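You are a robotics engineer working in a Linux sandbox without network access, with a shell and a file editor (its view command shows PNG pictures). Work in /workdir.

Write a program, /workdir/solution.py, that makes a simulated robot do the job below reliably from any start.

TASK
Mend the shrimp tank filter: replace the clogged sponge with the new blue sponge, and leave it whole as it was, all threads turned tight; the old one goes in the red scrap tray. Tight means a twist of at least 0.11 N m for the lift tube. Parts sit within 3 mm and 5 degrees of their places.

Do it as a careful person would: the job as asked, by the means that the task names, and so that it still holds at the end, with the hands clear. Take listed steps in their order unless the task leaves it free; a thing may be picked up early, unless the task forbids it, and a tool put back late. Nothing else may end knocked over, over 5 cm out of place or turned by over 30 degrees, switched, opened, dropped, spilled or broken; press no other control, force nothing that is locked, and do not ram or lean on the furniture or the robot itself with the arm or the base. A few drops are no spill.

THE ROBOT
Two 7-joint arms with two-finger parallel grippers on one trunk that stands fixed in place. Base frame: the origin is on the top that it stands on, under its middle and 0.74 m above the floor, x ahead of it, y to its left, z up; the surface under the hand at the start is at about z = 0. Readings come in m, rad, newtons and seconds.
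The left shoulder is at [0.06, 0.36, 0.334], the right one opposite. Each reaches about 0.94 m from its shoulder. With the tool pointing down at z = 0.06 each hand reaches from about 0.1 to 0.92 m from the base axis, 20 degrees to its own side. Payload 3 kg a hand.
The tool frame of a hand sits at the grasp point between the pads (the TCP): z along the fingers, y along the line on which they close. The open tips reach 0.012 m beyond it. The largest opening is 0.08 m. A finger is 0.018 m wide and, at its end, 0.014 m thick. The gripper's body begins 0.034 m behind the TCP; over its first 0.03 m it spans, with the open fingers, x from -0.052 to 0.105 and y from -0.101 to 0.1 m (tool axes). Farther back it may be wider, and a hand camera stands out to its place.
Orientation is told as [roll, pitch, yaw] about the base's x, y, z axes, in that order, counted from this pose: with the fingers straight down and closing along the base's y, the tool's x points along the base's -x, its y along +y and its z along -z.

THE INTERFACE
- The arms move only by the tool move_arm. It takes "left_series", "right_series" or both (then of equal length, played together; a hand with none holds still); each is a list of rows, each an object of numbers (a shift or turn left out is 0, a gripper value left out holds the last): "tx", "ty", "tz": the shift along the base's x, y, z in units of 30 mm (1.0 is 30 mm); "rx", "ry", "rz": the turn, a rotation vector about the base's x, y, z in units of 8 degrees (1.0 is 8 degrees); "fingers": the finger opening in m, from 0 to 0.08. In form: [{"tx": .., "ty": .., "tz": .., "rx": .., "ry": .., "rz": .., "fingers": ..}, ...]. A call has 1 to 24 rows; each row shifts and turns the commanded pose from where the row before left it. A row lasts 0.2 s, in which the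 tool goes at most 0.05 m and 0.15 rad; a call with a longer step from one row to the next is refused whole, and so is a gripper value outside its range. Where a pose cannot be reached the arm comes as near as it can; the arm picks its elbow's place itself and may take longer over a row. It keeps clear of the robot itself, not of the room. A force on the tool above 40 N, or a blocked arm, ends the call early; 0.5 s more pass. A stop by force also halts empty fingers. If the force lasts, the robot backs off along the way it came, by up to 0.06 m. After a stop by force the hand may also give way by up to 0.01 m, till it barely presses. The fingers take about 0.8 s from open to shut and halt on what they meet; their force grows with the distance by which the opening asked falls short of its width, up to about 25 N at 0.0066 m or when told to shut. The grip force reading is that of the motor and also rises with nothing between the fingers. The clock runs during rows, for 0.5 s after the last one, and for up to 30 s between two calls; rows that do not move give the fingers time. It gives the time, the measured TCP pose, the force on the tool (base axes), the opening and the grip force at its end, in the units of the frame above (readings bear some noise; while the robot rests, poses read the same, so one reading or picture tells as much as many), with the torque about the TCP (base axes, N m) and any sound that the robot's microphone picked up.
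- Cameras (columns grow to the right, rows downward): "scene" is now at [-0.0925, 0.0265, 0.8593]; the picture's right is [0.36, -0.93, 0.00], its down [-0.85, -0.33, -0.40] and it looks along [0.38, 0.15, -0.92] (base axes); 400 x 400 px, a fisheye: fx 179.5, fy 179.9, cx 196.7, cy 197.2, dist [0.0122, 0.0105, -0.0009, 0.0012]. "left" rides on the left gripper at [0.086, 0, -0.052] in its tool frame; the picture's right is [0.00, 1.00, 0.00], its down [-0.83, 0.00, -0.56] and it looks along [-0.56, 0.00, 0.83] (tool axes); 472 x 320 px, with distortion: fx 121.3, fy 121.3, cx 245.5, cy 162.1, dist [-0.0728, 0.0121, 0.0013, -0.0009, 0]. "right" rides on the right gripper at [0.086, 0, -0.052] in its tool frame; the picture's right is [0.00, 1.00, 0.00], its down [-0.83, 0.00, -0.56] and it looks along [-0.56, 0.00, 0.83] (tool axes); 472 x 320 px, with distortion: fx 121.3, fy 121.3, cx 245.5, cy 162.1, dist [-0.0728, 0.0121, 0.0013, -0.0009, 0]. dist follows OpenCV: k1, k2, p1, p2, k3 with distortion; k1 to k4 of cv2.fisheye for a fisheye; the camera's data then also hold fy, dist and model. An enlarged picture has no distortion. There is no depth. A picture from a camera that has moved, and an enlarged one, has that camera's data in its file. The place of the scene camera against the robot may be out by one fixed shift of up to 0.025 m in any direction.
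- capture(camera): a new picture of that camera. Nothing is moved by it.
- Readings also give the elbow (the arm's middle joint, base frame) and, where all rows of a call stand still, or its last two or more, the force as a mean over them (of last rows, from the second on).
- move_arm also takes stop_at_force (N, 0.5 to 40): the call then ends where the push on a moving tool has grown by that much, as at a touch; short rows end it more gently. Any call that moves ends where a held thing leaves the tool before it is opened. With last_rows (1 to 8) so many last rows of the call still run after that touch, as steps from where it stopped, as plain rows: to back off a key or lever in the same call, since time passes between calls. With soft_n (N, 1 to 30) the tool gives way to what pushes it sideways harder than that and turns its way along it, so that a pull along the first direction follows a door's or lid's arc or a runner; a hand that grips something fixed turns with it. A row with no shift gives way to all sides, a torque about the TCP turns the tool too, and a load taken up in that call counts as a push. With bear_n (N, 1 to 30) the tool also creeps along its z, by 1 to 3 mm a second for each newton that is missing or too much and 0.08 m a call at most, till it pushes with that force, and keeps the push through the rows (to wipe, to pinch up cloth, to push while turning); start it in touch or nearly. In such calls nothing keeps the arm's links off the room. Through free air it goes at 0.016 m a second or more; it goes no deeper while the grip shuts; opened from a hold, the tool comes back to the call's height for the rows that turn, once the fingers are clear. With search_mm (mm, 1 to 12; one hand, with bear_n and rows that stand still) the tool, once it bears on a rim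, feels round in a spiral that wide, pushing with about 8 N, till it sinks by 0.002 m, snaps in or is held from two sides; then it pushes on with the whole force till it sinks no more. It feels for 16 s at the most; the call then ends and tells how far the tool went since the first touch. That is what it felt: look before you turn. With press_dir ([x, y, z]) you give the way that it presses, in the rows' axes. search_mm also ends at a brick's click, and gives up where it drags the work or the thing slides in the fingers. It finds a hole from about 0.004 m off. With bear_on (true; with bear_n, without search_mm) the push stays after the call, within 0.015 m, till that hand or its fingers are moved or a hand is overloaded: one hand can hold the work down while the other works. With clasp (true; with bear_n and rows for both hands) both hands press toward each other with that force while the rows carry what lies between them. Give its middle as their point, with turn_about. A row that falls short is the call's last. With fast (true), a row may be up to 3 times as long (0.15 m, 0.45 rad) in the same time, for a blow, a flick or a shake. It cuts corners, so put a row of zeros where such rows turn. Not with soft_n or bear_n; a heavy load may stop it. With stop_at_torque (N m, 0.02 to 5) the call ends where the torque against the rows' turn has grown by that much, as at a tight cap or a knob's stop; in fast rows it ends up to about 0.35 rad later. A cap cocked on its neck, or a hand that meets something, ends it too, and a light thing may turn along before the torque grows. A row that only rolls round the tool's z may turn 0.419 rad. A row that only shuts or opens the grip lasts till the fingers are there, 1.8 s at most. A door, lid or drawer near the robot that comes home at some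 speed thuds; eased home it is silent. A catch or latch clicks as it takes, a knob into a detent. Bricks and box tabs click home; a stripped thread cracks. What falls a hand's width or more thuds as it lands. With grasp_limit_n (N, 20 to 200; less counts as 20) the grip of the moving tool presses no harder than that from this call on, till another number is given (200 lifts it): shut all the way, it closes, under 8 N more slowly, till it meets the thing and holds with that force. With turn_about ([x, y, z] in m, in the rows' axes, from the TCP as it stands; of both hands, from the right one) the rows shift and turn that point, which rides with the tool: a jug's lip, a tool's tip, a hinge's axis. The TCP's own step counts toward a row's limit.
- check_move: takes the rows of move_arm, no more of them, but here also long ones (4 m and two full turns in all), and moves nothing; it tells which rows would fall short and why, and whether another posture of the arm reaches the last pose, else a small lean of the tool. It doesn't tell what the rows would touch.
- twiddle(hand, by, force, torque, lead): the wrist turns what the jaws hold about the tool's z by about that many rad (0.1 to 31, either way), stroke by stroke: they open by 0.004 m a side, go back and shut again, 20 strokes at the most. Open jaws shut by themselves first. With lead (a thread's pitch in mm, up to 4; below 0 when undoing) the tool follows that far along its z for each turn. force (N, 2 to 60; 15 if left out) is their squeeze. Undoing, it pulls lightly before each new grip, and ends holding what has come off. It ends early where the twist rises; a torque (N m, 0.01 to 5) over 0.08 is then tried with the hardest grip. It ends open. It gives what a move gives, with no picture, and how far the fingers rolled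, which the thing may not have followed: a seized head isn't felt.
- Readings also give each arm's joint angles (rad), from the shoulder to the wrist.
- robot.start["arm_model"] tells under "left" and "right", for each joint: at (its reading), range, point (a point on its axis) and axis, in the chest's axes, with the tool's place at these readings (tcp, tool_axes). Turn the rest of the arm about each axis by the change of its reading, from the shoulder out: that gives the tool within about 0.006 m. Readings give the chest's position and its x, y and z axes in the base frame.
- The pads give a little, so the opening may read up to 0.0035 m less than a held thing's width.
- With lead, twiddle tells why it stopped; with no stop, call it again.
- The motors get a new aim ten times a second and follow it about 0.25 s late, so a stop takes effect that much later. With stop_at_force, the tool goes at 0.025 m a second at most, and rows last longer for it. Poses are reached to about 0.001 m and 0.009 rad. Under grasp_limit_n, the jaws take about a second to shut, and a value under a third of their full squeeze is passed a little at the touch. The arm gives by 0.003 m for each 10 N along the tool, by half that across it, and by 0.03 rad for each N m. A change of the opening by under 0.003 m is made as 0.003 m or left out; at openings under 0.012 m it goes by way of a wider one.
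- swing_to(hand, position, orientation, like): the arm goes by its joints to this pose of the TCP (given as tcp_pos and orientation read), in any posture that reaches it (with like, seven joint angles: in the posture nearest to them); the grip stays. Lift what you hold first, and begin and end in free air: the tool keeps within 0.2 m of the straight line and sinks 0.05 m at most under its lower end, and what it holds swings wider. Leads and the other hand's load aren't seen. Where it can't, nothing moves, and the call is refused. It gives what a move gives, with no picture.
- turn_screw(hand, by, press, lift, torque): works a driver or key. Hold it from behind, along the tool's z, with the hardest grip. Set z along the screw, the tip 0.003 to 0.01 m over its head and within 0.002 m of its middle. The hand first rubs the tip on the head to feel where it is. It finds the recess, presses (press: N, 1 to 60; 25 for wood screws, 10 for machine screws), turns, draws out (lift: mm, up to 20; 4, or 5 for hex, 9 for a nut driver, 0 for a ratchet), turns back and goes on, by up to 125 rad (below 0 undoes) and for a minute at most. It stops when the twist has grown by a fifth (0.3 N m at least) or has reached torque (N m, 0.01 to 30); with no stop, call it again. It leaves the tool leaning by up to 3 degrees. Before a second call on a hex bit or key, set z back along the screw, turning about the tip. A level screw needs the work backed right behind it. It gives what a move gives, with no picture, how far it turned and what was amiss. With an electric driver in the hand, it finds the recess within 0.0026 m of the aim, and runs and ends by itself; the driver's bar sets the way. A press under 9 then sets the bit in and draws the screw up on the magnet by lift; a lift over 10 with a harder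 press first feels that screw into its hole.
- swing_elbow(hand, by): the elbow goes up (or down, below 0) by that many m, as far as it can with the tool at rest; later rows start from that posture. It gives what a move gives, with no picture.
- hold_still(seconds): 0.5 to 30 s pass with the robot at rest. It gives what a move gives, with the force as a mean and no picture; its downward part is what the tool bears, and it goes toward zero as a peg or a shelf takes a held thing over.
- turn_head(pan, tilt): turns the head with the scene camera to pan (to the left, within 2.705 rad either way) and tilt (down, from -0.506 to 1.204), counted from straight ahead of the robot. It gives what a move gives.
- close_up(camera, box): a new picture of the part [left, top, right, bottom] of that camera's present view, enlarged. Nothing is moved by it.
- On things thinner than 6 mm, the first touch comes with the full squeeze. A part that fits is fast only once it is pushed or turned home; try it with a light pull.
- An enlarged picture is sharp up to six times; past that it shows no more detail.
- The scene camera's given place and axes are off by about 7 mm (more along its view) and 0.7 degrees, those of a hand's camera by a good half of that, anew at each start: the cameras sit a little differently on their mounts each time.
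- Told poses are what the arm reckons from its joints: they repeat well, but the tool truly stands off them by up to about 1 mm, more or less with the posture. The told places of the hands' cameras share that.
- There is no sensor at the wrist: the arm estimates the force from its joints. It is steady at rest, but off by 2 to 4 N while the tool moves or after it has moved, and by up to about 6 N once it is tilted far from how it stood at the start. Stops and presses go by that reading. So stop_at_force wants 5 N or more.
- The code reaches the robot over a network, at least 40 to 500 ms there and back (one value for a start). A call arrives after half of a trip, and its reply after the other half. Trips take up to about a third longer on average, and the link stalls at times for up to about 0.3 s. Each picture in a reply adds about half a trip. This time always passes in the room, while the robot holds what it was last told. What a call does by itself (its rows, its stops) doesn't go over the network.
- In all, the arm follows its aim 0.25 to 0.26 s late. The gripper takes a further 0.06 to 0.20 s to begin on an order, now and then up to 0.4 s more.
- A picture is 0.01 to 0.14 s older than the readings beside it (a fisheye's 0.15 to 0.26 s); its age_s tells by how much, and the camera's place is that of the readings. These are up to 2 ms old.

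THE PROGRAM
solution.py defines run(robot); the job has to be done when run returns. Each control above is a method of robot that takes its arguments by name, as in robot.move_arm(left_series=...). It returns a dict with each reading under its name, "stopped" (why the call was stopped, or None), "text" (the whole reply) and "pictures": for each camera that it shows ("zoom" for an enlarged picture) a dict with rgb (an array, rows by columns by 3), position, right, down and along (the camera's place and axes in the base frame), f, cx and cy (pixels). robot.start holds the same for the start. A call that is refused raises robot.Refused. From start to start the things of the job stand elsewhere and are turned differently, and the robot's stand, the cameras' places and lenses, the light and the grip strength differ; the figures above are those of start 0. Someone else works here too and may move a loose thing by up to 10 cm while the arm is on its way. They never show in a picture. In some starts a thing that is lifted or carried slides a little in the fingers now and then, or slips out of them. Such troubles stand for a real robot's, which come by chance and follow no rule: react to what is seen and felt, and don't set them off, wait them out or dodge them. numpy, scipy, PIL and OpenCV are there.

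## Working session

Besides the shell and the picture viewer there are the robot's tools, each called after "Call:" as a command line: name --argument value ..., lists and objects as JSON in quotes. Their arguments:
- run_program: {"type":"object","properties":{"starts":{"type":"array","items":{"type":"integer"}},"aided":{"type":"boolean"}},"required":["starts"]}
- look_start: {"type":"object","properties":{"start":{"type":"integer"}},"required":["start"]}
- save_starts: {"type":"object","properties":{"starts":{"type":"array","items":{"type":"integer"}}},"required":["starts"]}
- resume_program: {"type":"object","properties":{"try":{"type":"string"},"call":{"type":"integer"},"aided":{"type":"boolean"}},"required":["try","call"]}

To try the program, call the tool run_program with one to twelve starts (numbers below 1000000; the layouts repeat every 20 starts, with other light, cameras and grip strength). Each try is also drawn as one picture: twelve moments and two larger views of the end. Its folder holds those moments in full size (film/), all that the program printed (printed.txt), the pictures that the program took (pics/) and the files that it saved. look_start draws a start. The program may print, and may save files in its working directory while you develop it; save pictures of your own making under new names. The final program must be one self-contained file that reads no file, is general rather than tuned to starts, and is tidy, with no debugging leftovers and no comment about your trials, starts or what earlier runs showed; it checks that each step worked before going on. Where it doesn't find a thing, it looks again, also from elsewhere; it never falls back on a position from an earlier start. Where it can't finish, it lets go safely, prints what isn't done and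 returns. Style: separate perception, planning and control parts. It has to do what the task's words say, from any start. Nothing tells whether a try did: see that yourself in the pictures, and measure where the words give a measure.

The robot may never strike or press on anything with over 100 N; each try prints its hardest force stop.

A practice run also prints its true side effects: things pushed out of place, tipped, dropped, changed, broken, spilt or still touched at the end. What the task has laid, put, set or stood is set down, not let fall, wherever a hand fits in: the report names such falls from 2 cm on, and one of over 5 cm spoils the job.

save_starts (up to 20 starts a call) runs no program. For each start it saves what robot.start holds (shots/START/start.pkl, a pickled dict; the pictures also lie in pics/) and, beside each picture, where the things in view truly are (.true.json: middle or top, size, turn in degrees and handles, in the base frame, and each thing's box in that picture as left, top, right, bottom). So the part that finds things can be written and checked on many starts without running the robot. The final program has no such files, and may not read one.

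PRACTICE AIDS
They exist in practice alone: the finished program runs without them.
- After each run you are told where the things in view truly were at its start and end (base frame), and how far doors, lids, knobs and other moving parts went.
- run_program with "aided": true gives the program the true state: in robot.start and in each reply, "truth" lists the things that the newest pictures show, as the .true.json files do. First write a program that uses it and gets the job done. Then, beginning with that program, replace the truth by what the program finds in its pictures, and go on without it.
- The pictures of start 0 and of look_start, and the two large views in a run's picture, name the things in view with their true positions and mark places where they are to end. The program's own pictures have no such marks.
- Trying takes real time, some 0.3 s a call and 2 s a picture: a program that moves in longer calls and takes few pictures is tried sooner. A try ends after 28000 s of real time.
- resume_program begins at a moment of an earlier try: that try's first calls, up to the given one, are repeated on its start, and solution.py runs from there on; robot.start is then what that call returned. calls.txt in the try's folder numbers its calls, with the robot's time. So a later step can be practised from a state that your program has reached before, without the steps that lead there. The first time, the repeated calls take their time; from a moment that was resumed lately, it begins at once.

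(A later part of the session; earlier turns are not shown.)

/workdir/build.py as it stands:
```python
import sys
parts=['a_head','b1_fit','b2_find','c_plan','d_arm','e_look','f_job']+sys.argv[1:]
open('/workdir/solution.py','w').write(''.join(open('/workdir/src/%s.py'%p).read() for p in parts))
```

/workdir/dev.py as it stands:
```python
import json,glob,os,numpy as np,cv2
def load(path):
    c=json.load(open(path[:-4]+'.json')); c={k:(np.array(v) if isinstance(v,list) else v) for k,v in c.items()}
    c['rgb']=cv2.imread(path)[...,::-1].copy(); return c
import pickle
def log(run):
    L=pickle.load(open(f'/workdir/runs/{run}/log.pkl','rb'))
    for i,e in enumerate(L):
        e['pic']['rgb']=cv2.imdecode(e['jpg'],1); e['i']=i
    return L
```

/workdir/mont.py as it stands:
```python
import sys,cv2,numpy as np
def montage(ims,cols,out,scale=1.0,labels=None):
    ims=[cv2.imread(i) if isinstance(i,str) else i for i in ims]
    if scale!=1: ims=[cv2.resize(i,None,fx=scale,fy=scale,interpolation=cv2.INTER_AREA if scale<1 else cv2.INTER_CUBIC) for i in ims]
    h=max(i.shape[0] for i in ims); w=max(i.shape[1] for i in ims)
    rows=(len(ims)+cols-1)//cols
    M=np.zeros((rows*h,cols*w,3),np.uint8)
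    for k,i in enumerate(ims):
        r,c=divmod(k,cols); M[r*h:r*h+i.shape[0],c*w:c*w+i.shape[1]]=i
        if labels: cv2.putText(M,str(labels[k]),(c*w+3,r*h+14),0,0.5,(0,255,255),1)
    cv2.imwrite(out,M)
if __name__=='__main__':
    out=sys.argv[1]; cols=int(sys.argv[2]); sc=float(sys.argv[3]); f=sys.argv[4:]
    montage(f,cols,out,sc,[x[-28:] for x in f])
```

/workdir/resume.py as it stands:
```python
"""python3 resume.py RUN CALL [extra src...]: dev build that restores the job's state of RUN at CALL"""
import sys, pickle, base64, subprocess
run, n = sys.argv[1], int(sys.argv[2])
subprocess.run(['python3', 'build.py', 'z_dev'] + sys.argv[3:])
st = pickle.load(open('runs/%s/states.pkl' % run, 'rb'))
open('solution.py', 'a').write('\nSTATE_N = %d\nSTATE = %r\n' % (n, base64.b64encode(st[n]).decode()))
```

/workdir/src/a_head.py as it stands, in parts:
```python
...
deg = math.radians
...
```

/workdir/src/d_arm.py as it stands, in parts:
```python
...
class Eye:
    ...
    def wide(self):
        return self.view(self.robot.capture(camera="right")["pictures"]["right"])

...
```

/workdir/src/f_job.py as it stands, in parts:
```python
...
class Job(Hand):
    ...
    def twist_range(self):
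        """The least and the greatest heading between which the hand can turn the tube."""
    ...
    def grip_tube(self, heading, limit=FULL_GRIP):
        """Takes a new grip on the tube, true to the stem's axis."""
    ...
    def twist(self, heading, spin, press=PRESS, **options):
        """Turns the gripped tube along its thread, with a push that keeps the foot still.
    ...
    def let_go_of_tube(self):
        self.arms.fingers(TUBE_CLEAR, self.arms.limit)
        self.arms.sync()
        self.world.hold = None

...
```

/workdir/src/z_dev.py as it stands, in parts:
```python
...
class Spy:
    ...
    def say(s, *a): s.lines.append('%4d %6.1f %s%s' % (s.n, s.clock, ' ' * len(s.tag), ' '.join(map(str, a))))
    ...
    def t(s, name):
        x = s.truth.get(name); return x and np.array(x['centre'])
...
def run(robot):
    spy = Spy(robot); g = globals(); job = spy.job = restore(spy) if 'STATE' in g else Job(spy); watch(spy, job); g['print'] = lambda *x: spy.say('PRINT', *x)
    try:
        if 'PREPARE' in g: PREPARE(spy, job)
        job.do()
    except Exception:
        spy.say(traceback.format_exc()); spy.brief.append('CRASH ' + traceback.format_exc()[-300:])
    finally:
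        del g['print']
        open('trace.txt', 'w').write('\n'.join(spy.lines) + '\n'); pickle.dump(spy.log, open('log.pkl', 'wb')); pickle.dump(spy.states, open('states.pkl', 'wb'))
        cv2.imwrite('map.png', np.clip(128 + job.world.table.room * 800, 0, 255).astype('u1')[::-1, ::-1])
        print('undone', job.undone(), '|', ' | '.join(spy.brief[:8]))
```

```bash
cd /workdir && cat src/b1_fit.py devv.py; grep -E "twist |screw_on|measure_tube" runs/023_start44/trace.txt | tail -32 | cut -c1-120
```

```text
# ======================================================================================
# Perception
# ======================================================================================

# The result of laying a model on a picture: where it is and how well its edges match, from 0 to 1.
Match = namedtuple("Match", "body score")


def sample(image, pixels):
    """The image's values at pixels given as an array of (column, row) pairs."""
    count = pixels.size // 2
    grid = np.resize(pixels.astype(np.float32), (count // 256 + 1, 256, 2))
    values = cv2.remap(image, grid, None, cv2.INTER_LINEAR, borderMode=cv2.BORDER_REPLICATE)
    return values.reshape(-1, image.shape[2])[:count].reshape(pixels.shape[:-1] + image.shape[2:])


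class View:
    """One picture of the hand's camera, and how the hand stood for it."""

    def __init__(self, picture, tool_pos, tool_frame, opening, mount):
        self.picture = picture
        self.tool_pos, self.tool_frame, self.opening = tool_pos, tool_frame, opening
        self.image = cv2.GaussianBlur(np.asarray(picture["rgb"], np.float32), (0, 0), 0.9)
        self.size = np.array(self.image.shape[1::-1])
        self.grains = {}
        self.seat_camera(mount)

    def seat_camera(self, mount):
        """Corrects the told place of the camera by the mount's shift and turn, in the camera's axes."""
        told = np.column_stack([self.picture[k] for k in ("right", "down", "along")])
        self.pos = self.picture["position"] + told @ mount[:3]
        self.axes = told @ turned(mount[3:])

    def project(self, points):
        p = self.picture
        local = (points - self.pos) @ self.axes
        x, y = (np.clip(local[..., k] / np.maximum(local[..., 2], 1e-4), -3.0, 3.0) for k in (0, 1))
        if p.get("dist") is not None:
            k1, k2, p1, p2, k3 = p["dist"]
            rr = x * x + y * y
            gain = 1 + rr * (k1 + rr * (k2 + rr * k3))
            x, y = x * gain + 2 * p1 * x * y + p2 * (rr + 2 * x * x), y * gain + 2 * p2 * x * y + p1 * (rr + 2 * y * y)
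        return np.stack([p["cx"] + p["f"] * x, p["cy"] + p.get("fy", p["f"]) * y], -1)

    def scale(self, point):
        """Pixels to the metre at a point."""
        return self.picture["f"] / max((point - self.pos) @ self.axes[:, 2], 0.02)

    def shows(self, points, bodies=()):
        """Which points lie in the frame and are hidden neither by the hand nor by the bodies."""
        pixels = self.project(points)
        seen = ((pixels > 2) & (pixels < self.size - 3)).all(1)
        start = (points - self.tool_pos) @ self.tool_frame
        ray = (self.pos - points) @ self.tool_frame + 1e-9
        for box in hand_boxes(self.opening)[:6]:
            a, b = (box[:, 0] - 0.002 - start) / ray, (box[:, 1] + 0.002 - start) / ray
            seen &= np.minimum(a, b).max(1).clip(0) >= np.maximum(a, b).min(1).clip(None, 1)
        for body in bodies:
            inverse = np.linalg.inv(body.axes).T
            start, ray = (points - body.pos) @ inverse, (self.pos - points) @ inverse + 1e-9
            nearest = -(start[:, :2] * ray[:, :2]).sum(1) / (ray[:, :2] ** 2).sum(1)
            for bore, radius, bottom, top in body.shape.solids:
                enter, leave = np.sort([(z - start[:, 2]) / ray[:, 2] for z in (bottom + 2e-4, top - 2e-4)], 0).clip(0, 1)
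                off = [span(start + t[:, None] * ray, 0) for t in (enter, leave, np.clip(nearest, enter, leave))]
                seen &= ~((leave > enter) & (off[2] < radius - 2e-4) & (np.maximum(off[0], off[1]) > bore + 2e-4))
        return seen

    def grain(self, blur):
        """At each pixel the direction of the edge there, as a doubled angle, shrunk where it is faint."""
        blur = max(1, round(blur))
        if blur not in self.grains:
            image = np.sqrt(self.image + 4) * 16
            dx, dy = (cv2.Sobel(image, -1, *order, scale=1 / 8) for order in ((1, 0), (0, 1)))
            tensor = np.dstack([(dx * dx - dy * dy).sum(2), (2 * dx * dy).sum(2), (dx * dx + dy * dy).sum(2)])
            tensor = cv2.GaussianBlur(tensor, (0, 0), blur)
            self.grains[blur] = tensor[..., :2] / (tensor[..., 2:] + 3 * np.median(tensor[..., 2]))
        return self.grains[blur]


def outline(view, body, others=()):
    """The visible rims and side lines of a body: points and their tangents, in the body's own frame."""
    points, tangents = [], []
    for radius, height in body.shape.rims:
        a = np.linspace(0, 2 * math.pi, int(24 + 1400 * radius), endpoint=False)
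        points.append(np.c_[radius * np.cos(a), radius * np.sin(a), np.full(len(a), height)])
        tangents.append(np.c_[-np.sin(a), np.cos(a), np.zeros(len(a))])
    eye = np.linalg.solve(body.axes, view.pos - body.pos)
    for _, radius, bottom, top in body.shape.solids:
        steep = span(eye, 0) / np.linalg.norm(eye - UP * top)
        heights = np.linspace(bottom, top, int((top - bottom) * steep / 0.002) + 2)[1:-1]
        if span(eye, 0) > 1.2 * radius and len(heights):
            for side in (-1, 1):
                a = math.atan2(eye[1], eye[0]) + side * math.acos(radius / span(eye, 0))
                points.append(radius * level(a) + heights[:, None] * UP)
                tangents.append(np.tile(UP, (len(heights), 1)))
    points, tangents = np.vstack(points), np.vstack(tangents)
    seen = view.shows(body.pos + points @ body.axes.T, [body, *others])
    return points[seen], tangents[seen]


def trace(view, bodies, blockers=()):
    """The bodies' outlines in a view: own-frame points for each body, room points, pixel normals."""
    own, points, tips = [], [], []
    for k, body in enumerate(bodies):
        local, tangents = outline(view, body, [*bodies[:k], *bodies[k + 1:], *blockers])
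        own.append(local)
        points.append(body.pos + local @ body.axes.T)
        tips.append(points[-1] + 1e-4 * tangents @ body.axes.T)
    points = np.vstack(points)
    along = view.project(np.vstack(tips)) - view.project(points)
    return own, points, np.c_[along[:, 1], -along[:, 0]] / (np.linalg.norm(along, axis=1, keepdims=True) + 1e-12)


def edge_scores(view, bodies, shifts, blur, blockers=()):
    """How well the picture's edges run along the bodies' outline, for each shift of the bodies."""
    _, points, normals = trace(view, bodies, blockers)
    if len(points) < 15:
        return np.zeros(len(shifts))
    grain = sample(view.grain(blur * view.scale(points.mean(0))), view.project(points + shifts[:, None]))
    doubled = np.c_[normals[:, 0] ** 2 - normals[:, 1] ** 2, 2 * normals[:, 0] * normals[:, 1]]
    return (grain * doubled).sum(2).mean(1)


def shift_grid(reach, step, *directions):
    ticks = np.arange(-reach, reach + step / 2, step)
    return np.stack(np.meshgrid(*[ticks] * len(directions)), -1).reshape(-1, len(directions)) @ np.array(directions)


def find_edges(view, pixels, normals, reach):
    """The strongest nearby edge along each normal, to a fraction of a pixel, and its weight."""
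    steps = np.arange(-math.ceil(reach) - 1, math.ceil(reach) + 1.1, 0.5)
    line = pixels[:, None] + steps[:, None] * normals[:, None]
    sideways = normals[:, None, ::-1] * [1, -1]
    profile = sum(sample(view.image, line + k * sideways) for k in (-1.5, 0.0, 1.5)) / 3
    slope = np.linalg.norm(profile[:, 2:] - profile[:, :-2], axis=2)
    before, at, after = slope[:, :-2], slope[:, 1:-1], slope[:, 2:]
    merit = np.where((at >= before) & (at > after), at, 0) * np.exp(-(steps[2:-2] / reach) ** 2)
    pick = np.arange(len(pixels)), merit.argmax(1)
    offset = steps[2:-2][pick[1]] + 0.25 * (before - after)[pick] / np.minimum((before - 2 * at + after)[pick], -1e-6)
    weight = np.where(merit[pick] > 0, at[pick] ** 2 / (at[pick] ** 2 + 9), 0)
    return pixels + np.where(weight > 0, offset, 0)[:, None] * normals, weight


def fit_edges(views, place, spread, blockers=(), start=0.0, reaches=(0.002, 0.001, 0.0006, 0.0004)):
    """Finds the numbers for which place(numbers, k), a list of bodies, lies on the edges of view k.

    The numbers are expected to lie within their spread of zero.
    """
    spread = np.array(spread, float)
    x = start / spread
    for reach in reaches:
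        marks = []
        for k, view in enumerate(views):
            own, points, normals = trace(view, place(x * spread, k), blockers)
            if len(points) >= 15:
                pixels = max(1.5, reach * view.scale(points.mean(0)))
                marks.append((k, own, normals, pixels / 3, *find_edges(view, view.project(points), normals, pixels)))
        if not marks:
            break

        def misses(y):
            found = []
            for k, own, normals, unit, edges, _ in marks:
                points = np.vstack([b.pos + local @ b.axes.T for b, local in zip(place(y * spread, k), own)])
                found.append(((views[k].project(points) - edges) * normals).sum(1) / unit)
            return np.concatenate(found)

        miss = misses(x)
        slopes = np.column_stack([(misses(x + 0.01 * e) - miss) / 0.01 for e in np.eye(len(x))])
        step = np.zeros(len(x))
        for _ in range(6):
            weight = 0.3 * np.concatenate([m[5] for m in marks]) / (1 + (miss + slopes @ step) ** 2)
            step = -np.linalg.solve((slopes.T * weight) @ slopes + np.eye(len(x)), (slopes.T * weight) @ miss + x)
        x = x + step
    return x * spread


def judged(view, bodies, blockers=()):
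    return Match(bodies[0], edge_scores(view, bodies, np.zeros((1, 3)), 0.0, blockers)[0])


def moved(bodies, shift):
    return [b._replace(pos=b.pos + shift) for b in bodies]


def fit_level(view, bodies, reach, blockers=(), rise=1e-6):
    """Slides bodies over the table, by up to reach, until they lie on the picture's edges."""
    step = max(0.001, 1 / view.scale(bodies[0].pos), reach / 12)
    shifts = shift_grid(reach, step, level(0), level(math.pi / 2))
    bodies = moved(bodies, shifts[edge_scores(view, bodies, shifts, 0.7 * step, blockers).argmax()])
    shift = fit_edges([view], lambda x, _: moved(bodies, x), [0.003, 0.003, rise], blockers)
    return judged(view, moved(bodies, shift), blockers)


def resting(part, spot, azimuth, lean):
    """A part with its middle over a spot, leaning toward an azimuth and just touching the spot's level."""
    axes = turned(lean * level(azimuth + math.pi / 2))
    body = Body(part.shape, spot - axes[:, 2] * part.height / 2, axes)
    return body._replace(pos=body.pos + UP * (spot[2] - hull_points(body)[:, 2].min()))


def fit_loose(view, part, spot, reach, blockers=()):
    """Finds a part near a spot, whether it stands there or has fallen over."""
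    upright = fit_level(view, [standing(part.shape, spot)], reach, blockers)
    if upright.score > 0.72:
        return upright
    leans = [deg(15), deg(35), deg(60), deg(96 if part is TUBE else 90)]
    guesses = [resting(part, spot, a, lean) for lean in leans for a in np.arange(0, 2 * math.pi, deg(15))]
    if not part.soft:
        guesses.append(resting(part, spot, 0.0, math.pi))
    shifts = shift_grid(reach, 0.002, level(0), level(math.pi / 2))
    scores = np.array([edge_scores(view, [guess], shifts, 0.0015, blockers) for guess in guesses])
    matches = [upright._replace(score=upright.score + 0.05)]
    for k in np.argsort(-scores.max(1))[:5]:
        guess = guesses[k]
        centre = middle(part, guess) + shifts[scores[k].argmax()]

        def place(x, _):
            axes = turned(guess.axes[:, :2] @ x[3:]) @ guess.axes
            return [Body(part.shape, centre + x[:3] - axes[:, 2] * part.height / 2, axes)]

        numbers = fit_edges([view], place, [0.003, 0.003, 0.002, 0.15, 0.15], blockers,
                            reaches=(0.003, 0.002, 0.002, 0.001, 0.0006))
        matches.append(judged(view, place(numbers, 0), blockers))
    return max(matches, key=lambda m: m.score)


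def fit_held(view, part, guess, blockers=(), wide=False):
    """Finds a part between the fingers, where it may have slid or turned about the line of the grip."""
    x, y, z = view.tool_frame.T
    axis = guess.axes[:, 2] - y * (guess.axes[:, 2] @ y)
    axis /= np.linalg.norm(axis)
    squash = min(1.0, view.opening / (2 * part.radius)) if part.soft else 1.0

    def posed(shift, lean, roll=0.0, wider=0.0, longer=0.0):
        turn = turned(y * lean + np.cross(y, axis) * roll)
        axes = turn @ np.column_stack([np.cross(y, axis) * (1 + longer), y * (squash + wider), axis])
        return Body(part.shape, view.tool_pos + shift + turn @ (guess.pos - view.tool_pos), axes)

    shifts = shift_grid(0.016 if wide else 0.004, 0.001, x, z)
    leans = np.arange(-deg(40), deg(41), deg(5)) if wide else [0.0]
    scores = np.array([edge_scores(view, [posed(0, lean)], shifts, 0.0007, blockers) for lean in leans])
    soft = 0.02 if part.soft else 1e-6
    matches = []
    for k in np.argsort(-scores.max(1))[:3]:
        shift, lean = shifts[scores[k].argmax()], leans[k]
        place = lambda v, _: [posed(shift + view.tool_frame @ v[:3], lean + v[3], *v[4:])]
        numbers = fit_edges([view], place, [0.003, 0.002, 0.003, 0.05, 0.01, soft, soft], blockers)
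        matches.append(judged(view, place(numbers, 0), blockers))
    return max(matches, key=lambda m: m.score)


def filter_bodies(pos, stack):
    return [standing(FOOT, pos)] + [standing(p.shape, pos + UP * p.seat) for p in stack]


def fit_mount(views, bodies):
    """Finds how the camera truly sits on the hand from several views of the filter as it stands.

    The numbers are the mount's shift and turn, the filter's shift, and a small shift for each view,
    as the arm's told poses are a little off.
    """
    spread = np.array([0.003] * 3 + [0.006] * 3 + [0.01] * 2 + [0.0003] * (3 * len(views)))
    shifts = shift_grid(0.016, 0.002, *np.eye(3))
    ends = bodies[0].pos + UP * np.array([[0.0], [STEM_TOP]])
    seen = [view.project(ends + shifts[edge_scores(view, bodies, shifts, 0.0014).argmax()]) for view in views]

    def shift_in(x, k):
        views[k].seat_camera(x[:6])
        return np.r_[x[6:8], 0] + x[8 + 3 * k:11 + 3 * k]

    def misses(y):
        pixels = [view.project(ends + shift_in(y * spread, k)) for k, view in enumerate(views)]
        return np.r_[y, np.ravel([(a - b) / view.scale(ends[0]) / 0.0015 for a, b, view in zip(pixels, seen, views)])]

    def place(x, k):
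        return moved(bodies, shift_in(x, k))

    rough = least_squares(misses, np.zeros(len(spread)), loss="soft_l1").x * spread
    x = fit_edges(views, place, spread, start=rough, reaches=(0.003, 0.002, 0.002, 0.001, 0.0006, 0.0004, 0.0004))
    return x[:6], [judged(view, place(x, k)) for k, view in enumerate(views)]
from dev import *
from mont import montage
import sys
exec(''.join(open('/workdir/src/'+f).read() for f in ('a_head.py','b1_fit.py','b2_find.py')))
np.set_printoptions(precision=2,suppress=True,linewidth=200)
NAME={'lift tube':TUBE,'filter top plate':PLATE,'top plate':PLATE,'white sponge':WHITE,'clogged sponge':OLD,'blue sponge':NEW}
TN={TUBE:'lift tube',PLATE:'filter top plate',WHITE:'white sponge',OLD:'clogged sponge',NEW:'blue sponge'}
def view(e,m=np.zeros(6)): return View(e['pic'],e['pos'],e['axes'],e['opening'],m)
def foot(e): return np.array([*e['truth']['sponge filter foot']['centre'][:2],0])
def base(e,p): return np.array(e['truth'][TN[p]]['centre'])-UP*p.height/2
def stack(e): return [NAME[n] for n in e['stack']]
def draw(v,bodies,blockers=(),k=2):
    im=cv2.resize(np.ascontiguousarray(v.picture['rgb'][...,::-1]),None,fx=k,fy=k,interpolation=2)
    im=(255*(im/255.)**0.75).astype('u1')
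    for u in v.project(trace(v,bodies,blockers)[1]): cv2.circle(im,tuple(((u+.5)*k-.5).round().astype(int)),1,(255,0,255),-1)
    return im

SURV=['%s_start%d'%('013' if s<30 else '014',s) for s in range(20,40)]
  64   60.7  measure_tube rise 0.0024 [[0.293, 0.216, 0.159] y-158 t0]
  69   69.3  twist False slid -0.1 head 407 z 0.1739 F 1.5 T -0.17
  73   74.5  measure_tube rise 0.0041 [[0.293, 0.216, 0.161] y82 t0]
  78   82.9  twist False slid 0.1 head 407 z 0.1761 F 1.5 T -0.06
  82   88.3  measure_tube rise 0.0064 [[0.293, 0.216, 0.163] y-38 t0]
  89   98.3  twist False slid 0.0 head 407 z 0.1782 F -0.4 T -0.05
  93  103.5  measure_tube rise 0.0084 [[0.293, 0.216, 0.165] y-158 t0]
  98  111.7  twist False slid 1.0 head 407 z 0.1795 F 1.7 T -0.12
 362  403.3    twist False slid -0.1 head 167 z 0.1774 F 4.1 T -0.07
 362  403.3   screw_on False
 364  404.7   measure_tube rise 0.0076 [[0.293, 0.217, 0.164] y-158 t0]
 368  409.9   measure_tube rise 0.0071 [[0.293, 0.217, 0.164] y-158 t0]
 373  424.6    twist False slid 0.5 head 167 z 0.1756 F 4.0 T -0.11
 373  424.6   screw_on False
 375  425.8   measure_tube rise 0.0055 [[0.293, 0.217, 0.162] y-38 t0]
 378  430.3   measure_tube rise 0.0052 [[0.293, 0.217, 0.162] y-38 t0]
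 383  445.8    twist False slid 1.0 head 167 z 0.1728 F 3.7 T -0.12
 383  445.8   screw_on False
 385  446.8   measure_tube rise 0.0038 [[0.293, 0.217, 0.16] y84 t0]
 388  451.4   measure_tube rise 0.0034 [[0.293, 0.217, 0.16] y84 t0]
 393  465.7    twist False slid 1.1 head 167 z 0.1706 F 2.9 T -0.01
 393  465.7   screw_on False
 395  466.7   measure_tube rise 0.0016 [[0.293, 0.217, 0.158] y-158 t0]
 398  471.1   measure_tube rise 0.0014 [[0.293, 0.217, 0.158] y-158 t0]
 404  478.5    twist False slid 0.2 head 367 z 0.1708 F 3.4 T -0.08
 407  482.3    twist False slid 0.4 head 327 z 0.1701 F 3.0 T -0.13
 410  485.9    twist False slid 0.1 head 287 z 0.1697 F 3.5 T -0.05
 413  489.4    twist False slid 0.2 head 247 z 0.1692 F 3.9 T 0.01
 416  493.1    twist False slid 1.6 head 207 z 0.1673 F 5.7 T 0.03
 419  496.6    twist False slid 3.0 head 187 z 0.1641 F 4.1 T 0.08
 419  496.6   screw_on True
 421  497.8   measure_tube rise 0.0004 [[0.293, 0.217, 0.157] y10 t0]
```

```bash
cd /workdir && for s in 40 45 48; do echo "-- $s"; grep -E "twist |screw_on|measure_tube|STOP.*torque" runs/023_start$s/trace.txt | awk '/screw_on/{f=1} {print}' | cut -c1-100 | (head -14 | grep measure; echo ...; cat >/dev/null); grep -E "twist |screw_on|measure_tube|STOP.*torque" runs/023_start$s/trace.txt | tail -22 | cut -c1-100; done
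```

```text
-- 40
  53   45.5  measure_tube rise -0.0001 [[0.201, 0.237, 0.157] y25 t0]
  57   50.1  measure_tube rise 0.0005 [[0.201, 0.237, 0.157] y25 t0]
  70   68.1  measure_tube rise 0.0026 [[0.201, 0.237, 0.159] y-95 t0]
  82   84.6  measure_tube rise 0.0046 [[0.201, 0.236, 0.161] y145 t0]
  95  101.7  measure_tube rise 0.0064 [[0.201, 0.236, 0.163] y23 t0]
 105  116.5  measure_tube rise 0.0085 [[0.201, 0.236, 0.165] y-97 t0]
...
 406  480.2    twist True slid 0.2 head 212 z 0.1707 F 0.7 T 0.02
 409  483.6    twist False slid 0.1 head 192 z 0.1704 F 0.6 T 0.17
 412  486.8    twist False slid -0.0 head 176 z 0.1703 F 0.7 T 0.28
 412  486.8   screw_on False
 414  487.8   measure_tube rise 0.0007 [[0.2, 0.235, 0.157] y173 t0]
 417  492.2   measure_tube rise 0.0012 [[0.2, 0.235, 0.157] y173 t0]
 421  497.5    twist False slid 0.2 head 376 z 0.1697 F 3.1 T 0.1
 424  501.9    twist False slid 0.1 head 336 z 0.1693 F 3.3 T 0.24
 427  505.6    twist False slid 0.3 head 296 z 0.1687 F 2.7 T 0.0
 429  507.7     STOP move_arm {'stop_at_torque': 0.25} stopped in row 3 (right hand): the torque gre
 429  507.7    twist True slid 0.1 head 287 z 0.1685 F 1.9 T 0.11
 432  511.4    twist False slid 0.1 head 267 z 0.1682 F 0.6 T 0.11
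 435  515.1    twist False slid 0.2 head 227 z 0.1677 F 1.6 T 0.18
 438  518.7    twist False slid 3.6 head 187 z 0.1638 F 3.5 T 0.1
 438  518.7   screw_on False
 440  519.7   measure_tube rise -0.0006 [[0.199, 0.234, 0.157] y-29 t0]
 443  524.0   measure_tube rise 0.0007 [[0.199, 0.234, 0.157] y-29 t0]
 447  529.5     STOP move_arm {'stop_at_torque': 0.25} stopped in row 3 (right hand): the torque gre
 447  529.5    twist True slid 2.0 head 408 z 0.1682 F 0.0 T 0.14
 450  533.2    twist False slid 3.4 head 388 z 0.1646 F 9.1 T 0.01
 450  533.2   screw_on True
 452  534.9   measure_tube rise -0.0012 [[0.198, 0.233, 0.157] y-27 t0]
-- 45
  52   43.9  measure_tube rise 0.0001 [[0.2, 0.238, 0.157] y-34 t0]
  57   49.2  measure_tube rise 0.0005 [[0.2, 0.238, 0.157] y-34 t0]
  67   63.8  measure_tube rise 0.0023 [[0.2, 0.237, 0.159] y-155 t0]
  77   78.1  measure_tube rise 0.0044 [[0.2, 0.237, 0.161] y85 t0]
  88   93.2  measure_tube rise 0.0062 [[0.2, 0.237, 0.163] y-34 t0]
  99  108.5  measure_tube rise 0.0087 [[0.2, 0.237, 0.165] y-155 t0]
 361  389.1   measure_tube rise 0.0077 [[0.202, 0.236, 0.164] y-162 t0]
...
 380  422.7    twist False slid 0.7 head 176 z 0.1732 F 1.5 T 0.06
 380  422.7   screw_on False
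 382  423.7   measure_tube rise 0.0038 [[0.202, 0.236, 0.16] y78 t0]
 385  428.1   measure_tube rise 0.0037 [[0.202, 0.236, 0.16] y78 t0]
 392  441.5    twist False slid 0.3 head 176 z 0.1706 F 1.8 T -0.02
 392  441.5   screw_on False
 394  442.7   measure_tube rise 0.0016 [[0.202, 0.237, 0.158] y-162 t0]
 397  447.1   measure_tube rise 0.0018 [[0.202, 0.237, 0.158] y-162 t0]
 402  454.2    twist False slid 0.3 head 344 z 0.1713 F -1.7 T 0.01
 405  457.8    twist False slid 0.2 head 304 z 0.1708 F -0.6 T 0.01
 408  461.3    twist False slid 0.2 head 264 z 0.1703 F 0.6 T 0.05
 411  464.9    twist False slid 0.2 head 224 z 0.1698 F 2.0 T 0.02
 414  468.4    twist False slid 0.2 head 184 z 0.1693 F 1.6 T 0.02
 417  471.1    twist False slid 0.1 head 176 z 0.1691 F -0.3 T 0.11
 417  471.1   screw_on False
 419  472.1   measure_tube rise 0.0005 [[0.201, 0.237, 0.157] y-39 t0]
 422  476.5   measure_tube rise 0.0007 [[0.201, 0.237, 0.157] y-39 t0]
 430  485.2    twist False slid 1.1 head 376 z 0.1690 F 6.2 T 0.04
 433  488.8    twist False slid 1.6 head 336 z 0.1671 F -1.6 T 0.07
 436  492.2    twist False slid 1.5 head 316 z 0.1654 F 3.7 T 0.06
 436  492.2   screw_on True
 438  493.2   measure_tube rise 0.0006 [[0.201, 0.235, 0.157] y-108 t0]
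-- 48
  48   45.0  measure_tube rise -0.0003 [[0.219, 0.206, 0.157] y11 t0]
  53   51.0  measure_tube rise 0.0007 [[0.219, 0.206, 0.157] y11 t0]
  62   65.6  measure_tube rise 0.0029 [[0.219, 0.206, 0.159] y-110 t0]
  71   80.4  measure_tube rise 0.0044 [[0.219, 0.206, 0.161] y130 t0]
  81   95.9  measure_tube rise 0.0064 [[0.219, 0.206, 0.163] y10 t0]
  93  113.2  measure_tube rise 0.0086 [[0.219, 0.206, 0.165] y-111 t0]
 416  505.1   measure_tube rise 0.0074 [[0.22, 0.205, 0.164] y-108 t0]
...
 438  544.2   measure_tube rise 0.0036 [[0.22, 0.206, 0.16] y133 t0]
 441  548.9   measure_tube rise 0.0037 [[0.22, 0.206, 0.16] y133 t0]
 446  561.8    twist False slid 0.3 head 174 z 0.1714 F 1.1 T 0.08
 446  561.8   screw_on False
 448  562.9   measure_tube rise 0.0017 [[0.22, 0.206, 0.158] y-107 t0]
 451  567.8   measure_tube rise 0.0016 [[0.22, 0.206, 0.158] y-107 t0]
 458  576.3    twist False slid 0.1 head 365 z 0.1709 F -0.8 T 0.12
 461  580.2    twist False slid 0.1 head 325 z 0.1705 F -0.8 T 0.11
 464  584.0    twist False slid 0.1 head 285 z 0.1701 F 2.0 T 0.18
 467  587.9    twist False slid 0.1 head 245 z 0.1697 F 3.3 T 0.07
 470  591.8    twist False slid 0.4 head 205 z 0.1690 F 3.9 T 0.0
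 473  595.9    twist False slid 0.2 head 174 z 0.1685 F 4.0 T 0.12
 473  595.9   screw_on False
 475  597.6   measure_tube rise 0.0006 [[0.22, 0.206, 0.157] y12 t0]
 479  603.3   measure_tube rise 0.0004 [[0.22, 0.206, 0.157] y12 t0]
 484  610.1    twist False slid 0.5 head 374 z 0.1692 F -1.4 T 0.17
 487  614.0    twist False slid 1.1 head 334 z 0.1678 F -1.1 T 0.04
 489  616.2     STOP move_arm {'stop_at_torque': 0.25} stopped in row 3 (right hand): the torque gre
 489  616.2    twist True slid 1.1 head 328 z 0.1667 F -2.0 T 0.16
 492  620.1    twist False slid 0.9 head 308 z 0.1656 F -1.5 T 0.0
 492  620.1   screw_on True
 494  621.2   measure_tube rise 0.0005 [[0.219, 0.204, 0.157] y-58 t0]
```

```bash
cd /workdir && grep "==" runs/023_start44/trace.txt | tail -3; cat > src/x_exp.py <<'EOF'


def PREPARE(spy, job):
    w, a = job.world, job.arms
    low, high = job.twist_range()
    def state(tag):
        job.eye.wide(); t = spy.truth
        spy.say('STATE', tag, 'head %d' % math.degrees(a.aim.heading), 'tube', t['lift tube']['yaw'], t['lift tube']['centre'], 'foot', t['sponge filter foot']['yaw'], 'rel', (t['lift tube']['yaw'] - t['sponge filter foot']['yaw'] + 180) % 360 - 180, 'plate', t['filter top plate']['yaw'], a.reading.get('sound', ''), a.reading['text'][-120:] if 'crack' in a.reading['text'] else '')
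    mid = (low + high) / 2
    for limit in (22, 30, 200):
        job.grip_tube(mid, limit); state('grip %d' % limit)
        for k in range(2):
            job.twist(a.aim.heading - deg(20), 0.4); state('tighter')
        job.let_go_of_tube()
    job.grip_tube(low, 200)
    for k in range(6):
        job.twist(a.aim.heading + deg(8), 0.3, 0.0); state('free loosen')
        job.twist(a.aim.heading - deg(8), 0.3, 0.0); state('free tighten')
        job.twist(a.aim.heading + deg(25), 0.4); state('pressed loosen')
    job.let_go_of_tube()
    raise RuntimeError('done')
EOF
python3 resume.py 023_start44 $(grep "== inspect" runs/023_start44/trace.txt | awk '{print $1}') x_exp && python3 -c "import solution" && tail -3 runs/023_start44/calls.txt
```

```text
 325  357.1 == take lift tube 
 341  370.4 == mount lift tube
 422  500.0 == inspect 
424 502.7 s move_arm
425 502.8 s capture
426 502.9 s close_up
```

Call:
resume_program --try "023_start44" --call 422 --aided true

```text
start 44: the program ran to its end; ended at 514 s after 12 calls; force stops 0; side effects: filter tube is still touched; picture: runs/024_start44/film.png
truly, at the start (base frame, m): sponge filter foot middle [0.293, 0.216, 0.068], turned -38.0 degrees; filter stone basket middle [0.293, 0.216, 0.032], turned -38.0 degrees; blue sponge middle [0.533, 0.074, 0.018], turned -41.0 degrees; white sponge middle [0.293, 0.216, 0.093], turned -38.0 degrees; filter top plate middle [0.293, 0.216, 0.114], turned -38.0 degrees; lift tube middle [0.293, 0.216, 0.157], turned -38.0 degrees; clogged sponge middle [0.293, 0.216, 0.062], turned -38.0 degrees; filter scrap top [0.6, -0.061, 0.004], turned -61.0 degrees; sponge filter leaflet middle [0.52, 0.353, 0.133], turned -42.0 degrees; red scrap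 tray middle [0.6, -0.061, 0.015], turned -61.0 degrees
truly, at the end (base frame, m): sponge filter foot middle [0.294, 0.217, 0.068], turned -40.0 degrees; filter stone basket middle [0.294, 0.217, 0.032], turned -40.0 degrees; blue sponge middle [0.294, 0.217, 0.062], turned 124.0 degrees; white sponge middle [0.293, 0.217, 0.093], turned -34.0 degrees; filter top plate middle [0.294, 0.218, 0.114], turned -41.0 degrees; lift tube middle [0.294, 0.217, 0.157], turned 10.0 degrees; clogged sponge middle [0.612, -0.073, 0.022], turned -69.0 degrees; filter scrap top [0.6, -0.061, 0.004], turned -61.0 degrees; sponge filter leaflet middle [0.52, 0.353, 0.133], turned -42.0 degrees; red scrap tray middle [0.6, -0.061, 0.015], turned -61.0 degrees
undone [] | CRASH  state('tighter')
    ~~~~~~~~~^^^^^^^^^^^^^^^^^^^^^^^^^^^^^^
  File "solution.py", line 1697, in wrapped
    if top: spy.say('==', name, *[p.name for p in x], w.hold.part.name if w.hold else '')
                                  ^^^^^^
AttributeError: 'numpy.float64' object has no attribute 'name'
```

```bash
cd /workdir && sed -i "s/        if 'PREPARE' in g: PREPARE(spy, job)/        if 'PREPARE' in g: spy.tag.append('x'); PREPARE(spy, job); spy.tag.pop()/" src/z_dev.py && python3 resume.py 023_start44 422 x_exp && python3 -c "import solution"
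```

```text
(no output)
```

Call:
resume_program --try "023_start44" --call 422 --aided true

```text
start 44: the program ran to its end; ended at 614 s after 132 calls; force stops 0; side effects: none; picture: runs/025_start44/film.png
truly, at the start (base frame, m): sponge filter foot middle [0.293, 0.216, 0.068], turned -38.0 degrees; filter stone basket middle [0.293, 0.216, 0.032], turned -38.0 degrees; blue sponge middle [0.533, 0.074, 0.018], turned -41.0 degrees; white sponge middle [0.293, 0.216, 0.093], turned -38.0 degrees; filter top plate middle [0.293, 0.216, 0.114], turned -38.0 degrees; lift tube middle [0.293, 0.216, 0.157], turned -38.0 degrees; clogged sponge middle [0.293, 0.216, 0.062], turned -38.0 degrees; filter scrap top [0.6, -0.061, 0.004], turned -61.0 degrees; sponge filter leaflet middle [0.52, 0.353, 0.133], turned -42.0 degrees; red scrap tray middle [0.6, -0.061, 0.015], turned -61.0 degrees
truly, at the end (base frame, m): sponge filter foot middle [0.291, 0.217, 0.068], turned -43.0 degrees; filter stone basket middle [0.291, 0.217, 0.032], turned -43.0 degrees; blue sponge middle [0.291, 0.217, 0.062], turned 121.0 degrees; white sponge middle [0.291, 0.218, 0.093], turned -37.0 degrees; filter top plate middle [0.291, 0.218, 0.114], turned -43.0 degrees; lift tube middle [0.291, 0.217, 0.158], turned 155.0 degrees; clogged sponge middle [0.612, -0.073, 0.022], turned -69.0 degrees; filter scrap top [0.6, -0.061, 0.004], turned -61.0 degrees; sponge filter leaflet middle [0.52, 0.353, 0.133], turned -42.0 degrees; red scrap tray middle [0.6, -0.061, 0.015], turned -61.0 degrees
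undone [] | CRASH k (most recent call last):
  File "solution.py", line 1714, in run
    if 'PREPARE' in g: spy.tag.append('x'); PREPARE(spy, job); spy.tag.pop()
                                            ~~~~~~~^^^^^^^^^^
  File "solution.py", line 1743, in PREPARE
    raise RuntimeError('done')
RuntimeError: done
```

```bash
cd /workdir && grep -E "STATE|twist |STOP" runs/025_start44/trace.txt | cut -c1-130
```

```text
 434  514.1  STATE grip 22 head 287 tube 10.0 [0.294, 0.217, 0.156] foot -40.0 rel 50.0 plate -41.0  
 437  517.6  twist False slid 1.7 head 267 z 0.1683 F -0.7 T -0.03
 438  517.6  STATE tighter head 267 tube 9.0 [0.294, 0.216, 0.156] foot -41.0 rel 50.0 plate -41.0  
 441  521.3  twist False slid 1.3 head 247 z 0.1668 F 0.7 T -0.01
 442  521.3  STATE tighter head 247 tube 9.0 [0.294, 0.216, 0.157] foot -41.0 rel 50.0 plate -41.0  
 449  526.4  STATE grip 30 head 287 tube 9.0 [0.294, 0.216, 0.156] foot -41.0 rel 50.0 plate -41.0  
 452  530.0  twist False slid 0.7 head 267 z 0.1692 F -0.4 T 0.1
 453  530.0  STATE tighter head 267 tube 9.0 [0.294, 0.216, 0.156] foot -41.0 rel 50.0 plate -41.0  
 456  533.7  twist False slid 0.5 head 247 z 0.1685 F 0.8 T 0.11
 457  533.7  STATE tighter head 247 tube 8.0 [0.294, 0.216, 0.157] foot -41.0 rel 49.0 plate -42.0  
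 467  541.2  STATE grip 200 head 287 tube 8.0 [0.293, 0.215, 0.157] foot -42.0 rel 50.0 plate -42.0  
 470  544.7  twist False slid 0.5 head 267 z 0.1690 F 0.9 T -0.08
 471  544.7  STATE tighter head 267 tube 8.0 [0.293, 0.215, 0.156] foot -42.0 rel 50.0 plate -42.0  
 474  548.2  twist False slid 0.8 head 247 z 0.1680 F 0.2 T 0.07
 475  548.2  STATE tighter head 247 tube 7.0 [0.293, 0.215, 0.156] foot -43.0 rel 50.0 plate -43.0  
 484  557.6  twist False slid -0.1 head 175 z 0.1696 F 0.7 T 0.09
 485  557.6  STATE free loosen head 175 tube 15.0 [0.293, 0.215, 0.157] foot -35.0 rel 50.0 plate -36.0  
 488  560.5  twist False slid -0.2 head 167 z 0.1697 F 2.4 T 0.04
 489  560.5  STATE free tighten head 167 tube 7.0 [0.293, 0.216, 0.157] foot -43.0 rel 50.0 plate -43.0  
 492  564.5  twist False slid 0.3 head 192 z 0.1696 F 0.5 T 0.02
 493  564.5  STATE pressed loosen head 192 tube 32.0 [0.293, 0.216, 0.157] foot -43.0 rel 75.0 plate -43.0  
 496  567.4  twist False slid -0.2 head 200 z 0.1699 F -0.9 T -0.14
 497  567.4  STATE free loosen head 200 tube 39.0 [0.292, 0.217, 0.157] foot -35.0 rel 74.0 plate -36.0  
 500  570.3  twist False slid 0.0 head 192 z 0.1698 F -0.5 T -0.13
 501  570.3  STATE free tighten head 192 tube 31.0 [0.292, 0.217, 0.157] foot -43.0 rel 74.0 plate -44.0  
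 504  574.0  twist False slid 0.5 head 217 z 0.1695 F -0.3 T -0.05
 505  574.0  STATE pressed loosen head 217 tube 56.0 [0.292, 0.217, 0.157] foot -43.0 rel 99.0 plate -43.0  
 508  576.9  twist False slid -0.0 head 225 z 0.1696 F 0.0 T -0.04
 509  576.9  STATE free loosen head 225 tube 64.0 [0.292, 0.217, 0.157] foot -35.0 rel 99.0 plate -35.0  
 512  579.8  twist False slid -0.1 head 217 z 0.1696 F 0.3 T -0.15
 513  579.8  STATE free tighten head 217 tube 56.0 [0.291, 0.217, 0.157] foot -43.0 rel 99.0 plate -43.0  
 516  584.3  twist False slid 0.2 head 242 z 0.1696 F 1.9 T -0.01
 517  584.3  STATE pressed loosen head 242 tube 81.0 [0.291, 0.217, 0.157] foot -43.0 rel 124.0 plate -43.0  
 520  587.2  twist False slid -0.0 head 250 z 0.1697 F 3.4 T -0.06
 521  587.2  STATE free loosen head 250 tube 89.0 [0.291, 0.217, 0.157] foot -43.0 rel 132.0 plate -43.0  
 524  590.1  twist False slid 0.0 head 242 z 0.1696 F 0.3 T 0.02
 525  590.1  STATE free tighten head 242 tube 81.0 [0.291, 0.217, 0.157] foot -43.0 rel 124.0 plate -43.0  
 528  593.8  twist False slid 0.0 head 267 z 0.1698 F 3.0 T -0.04
 529  593.8  STATE pressed loosen head 267 tube 106.0 [0.291, 0.217, 0.157] foot -43.0 rel 149.0 plate -43.0  
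 532  596.7  twist False slid 0.1 head 275 z 0.1698 F 3.3 T 0.02
 533  596.7  STATE free loosen head 275 tube 114.0 [0.291, 0.217, 0.157] foot -43.0 rel 157.0 plate -43.0  
 536  599.6  twist False slid -0.1 head 267 z 0.1698 F 5.3 T 0.01
 537  599.6  STATE free tighten head 267 tube 106.0 [0.291, 0.217, 0.157] foot -43.0 rel 149.0 plate -43.0  
 540  603.3  twist False slid 0.1 head 292 z 0.1699 F 4.0 T -0.13
 541  603.3  STATE pressed loosen head 292 tube 130.0 [0.291, 0.217, 0.157] foot -43.0 rel 173.0 plate -43.0  
 544  606.2  twist False slid -0.0 head 300 z 0.1700 F 3.7 T -0.03
 545  606.2  STATE free loosen head 300 tube 138.0 [0.291, 0.217, 0.157] foot -43.0 rel -179.0 plate -43.0  
 548  609.1  twist False slid 0.0 head 292 z 0.1699 F 3.1 T -0.09
 549  609.1  STATE free tighten head 292 tube 130.0 [0.291, 0.217, 0.157] foot -43.0 rel 173.0 plate -43.0  
 552  612.8  twist False slid 0.0 head 317 z 0.1701 F 4.6 T -0.01
 553  612.8  STATE pressed loosen head 317 tube 155.0 [0.291, 0.217, 0.158] foot -43.0 rel -162.0 plate -43.0  
```

```bash
cd /workdir
cat dev.py mont.py; cat > t_46.py <<'EOF'
from devv import *
L=log('023_start46')
ims=[];lab=[]
for e in L:
    if e['n'] in (24,141,145,146,149,150,155,163): ims.append(np.ascontiguousarray(e['pic']['rgb'][...,::-1])); lab.append('%d %s'%(e['n'],e['tag'][-25:])); print(e['n'],e['opening'],e['truth']['filter top plate'])
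montage(ims,3,'/workdir/m.png',1.0,lab)
EOF
python3 t_46.py
```

```text
import json,glob,os,numpy as np,cv2
def load(path):
    c=json.load(open(path[:-4]+'.json')); c={k:(np.array(v) if isinstance(v,list) else v) for k,v in c.items()}
    c['rgb']=cv2.imread(path)[...,::-1].copy(); return c
import pickle
def log(run):
    L=pickle.load(open(f'/workdir/runs/{run}/log.pkl','rb'))
    for i,e in enumerate(L):
        e['pic']['rgb']=cv2.imdecode(e['jpg'],1); e['i']=i
    return L
import sys,cv2,numpy as np
def montage(ims,cols,out,scale=1.0,labels=None):
    ims=[cv2.imread(i) if isinstance(i,str) else i for i in ims]
    if scale!=1: ims=[cv2.resize(i,None,fx=scale,fy=scale,interpolation=cv2.INTER_AREA if scale<1 else cv2.INTER_CUBIC) for i in ims]
    h=max(i.shape[0] for i in ims); w=max(i.shape[1] for i in ims)
    rows=(len(ims)+cols-1)//cols
    M=np.zeros((rows*h,cols*w,3),np.uint8)
    for k,i in enumerate(ims):
        r,c=divmod(k,cols); M[r*h:r*h+i.shape[0],c*w:c*w+i.shape[1]]=i
        if labels: cv2.putText(M,str(labels[k]),(c*w+3,r*h+14),0,0.5,(0,255,255),1)
    cv2.imwrite(out,M)
if __name__=='__main__':
    out=sys.argv[1]; cols=int(sys.argv[2]); sc=float(sys.argv[3]); f=sys.argv[4:]
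    montage(f,cols,out,sc,[x[-28:] for x in f])
141 0.0 {'name': 'filter top plate', 'centre': [0.207, 0.007, 0.008], 'size': [0.056, 0.056, 0.016], 'yaw': -159.0, 'tilt': 180, 'foot_top_z': [0.0, 0.016]}
146 0.0499 {'name': 'filter top plate', 'centre': [0.207, 0.007, 0.008], 'size': [0.056, 0.056, 0.016], 'yaw': -159.0, 'tilt': 180, 'foot_top_z': [0.0, 0.016]}
150 0.0499 {'name': 'filter top plate', 'centre': [0.207, 0.007, 0.008], 'size': [0.056, 0.056, 0.016], 'yaw': -159.0, 'tilt': 180, 'foot_top_z': [0.0, 0.016]}
155 0.0599 {'name': 'filter top plate', 'centre': [0.207, 0.007, 0.008], 'size': [0.056, 0.056, 0.016], 'yaw': -159.0, 'tilt': 180, 'foot_top_z': [0.0, 0.016]}
163 0.0157 {'name': 'filter top plate', 'centre': [0.207, 0.007, 0.008], 'size': [0.056, 0.056, 0.016], 'yaw': -159.0, 'tilt': 180, 'foot_top_z': [0.0, 0.016]}
```

View /workdir/m.png

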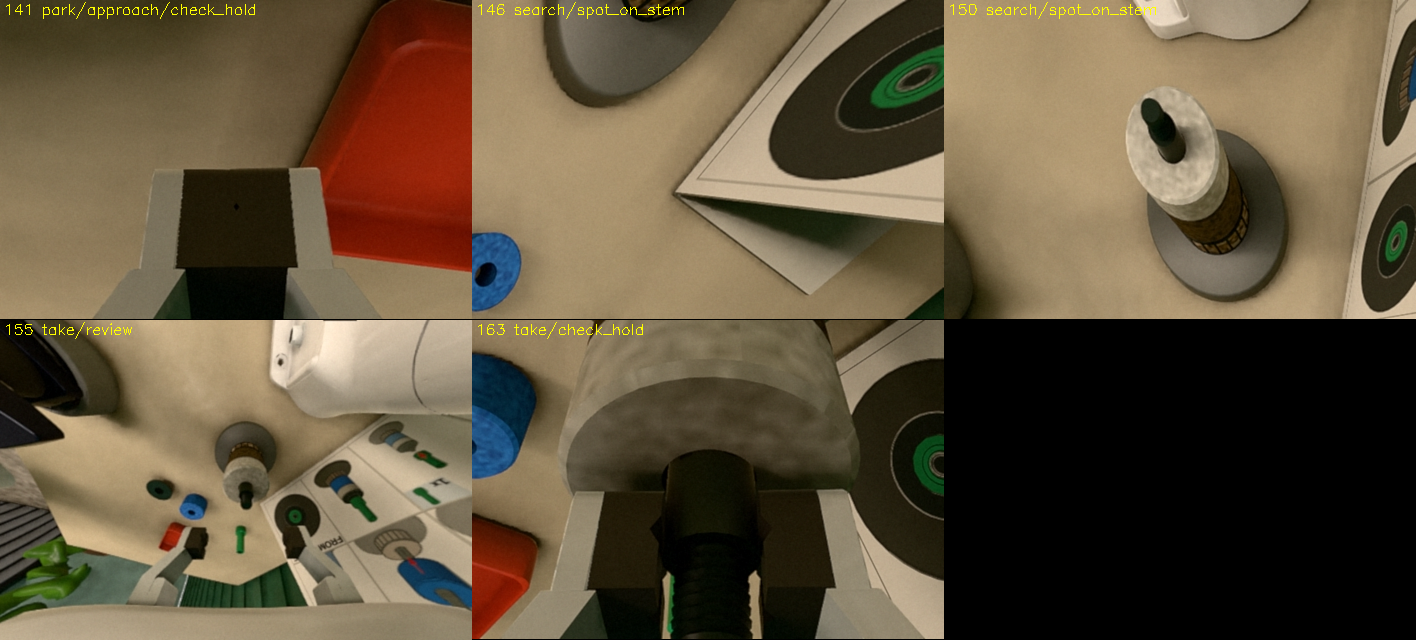

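```bash
cd /workdir && cp -r src src_bak_ctx6 && grep -h "match_on_stem" runs/023_start4[01458]/trace.txt | awk '{print $4,$5,$7,$9}' | grep -v "lift" | sort | awk '{k=$1" "$2; a[k]=a[k]" "$3"@"$4} END{for(k in a) print k":"a[k]}'; grep -h "match_on_stem lift" runs/023_start4[01458]/trace.txt | awk '{print $7}' | sort | uniq -c | head -5;  grep -h "match_part" runs/023_start4[01458]/trace.txt | awk '{k=$4" "$5; a[k]=a[k]" "$7} END{for(k in a) print k":"a[k]}'; grep -n "on_stem\b\|\.carry\|grip\.on_stem" src/[a-f]*.py | cut -c1-150 | grep "grip\."
```

```text
white sponge: 0.29@0.1149 0.31@0.1155 0.33@0.1147 0.38@0.1136 0.40@0.1145 0.85@0.0805 0.90@0.0808 0.91@0.0794 0.91@0.0802 0.93@0.0801
blue sponge: 0.30@0.1155 0.33@0.1148 0.33@0.1167 0.35@0.1223 0.36@0.1147 0.83@0.0440 0.86@0.0450 0.90@0.0434 0.91@0.0441 0.96@0.0441
top plate: 0.28@0.1158 0.30@0.1148 0.37@0.1146 0.38@0.1135 0.41@0.1143 0.72@0.1060 0.76@0.1060 0.79@0.1064 0.80@0.1063 0.80@0.1064
clogged sponge: 0.33@0.1157 0.81@0.0434
      1 0.68
      1 0.69
      2 0.70
      1 0.71
      1 0.72
white sponge: 0.90 0.90 0.82 0.95 0.95 0.89 0.95 0.95 0.89 0.93 0.92 0.85 0.90 0.89 0.78
lift tube: 0.87 0.87 0.78 0.90 0.90 0.85 0.92 0.90 0.85 0.89 0.89 0.82 0.85 0.83 0.76
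blue sponge: 0.94 0.91 0.87 0.92 0.95 0.91 0.96 0.95 0.92 0.96 0.94 0.93 0.84 0.91 0.87
top plate: 0.82 0.81 0.75 0.90 0.85 0.85 0.87 0.88 0.86 0.93 0.91 0.83 0.82 0.83 0.77
clogged sponge: 0.80 0.91 0.88 0.90 0.85
src/c_plan.py:226:    gap = body_gap(standing(FOOT, world.filter), placed_points(hand_points(part.grip.on_stem), pose))
src/f_job.py:293:        rank = partial(rank_poses, world, cloud=hand_points(part.grip.wide), rise=rise, without=(part, FOOT)[:1 + on_stem])
src/f_job.py:313:            arms.pinch(part.grip.on_stem)
src/f_job.py:315:            arms.fingers(part.grip.carry)
src/f_job.py:332:                arms.fingers(part.grip.carry)
src/f_job.py:394:        arms.fingers(hold.part.grip.on_stem)
```

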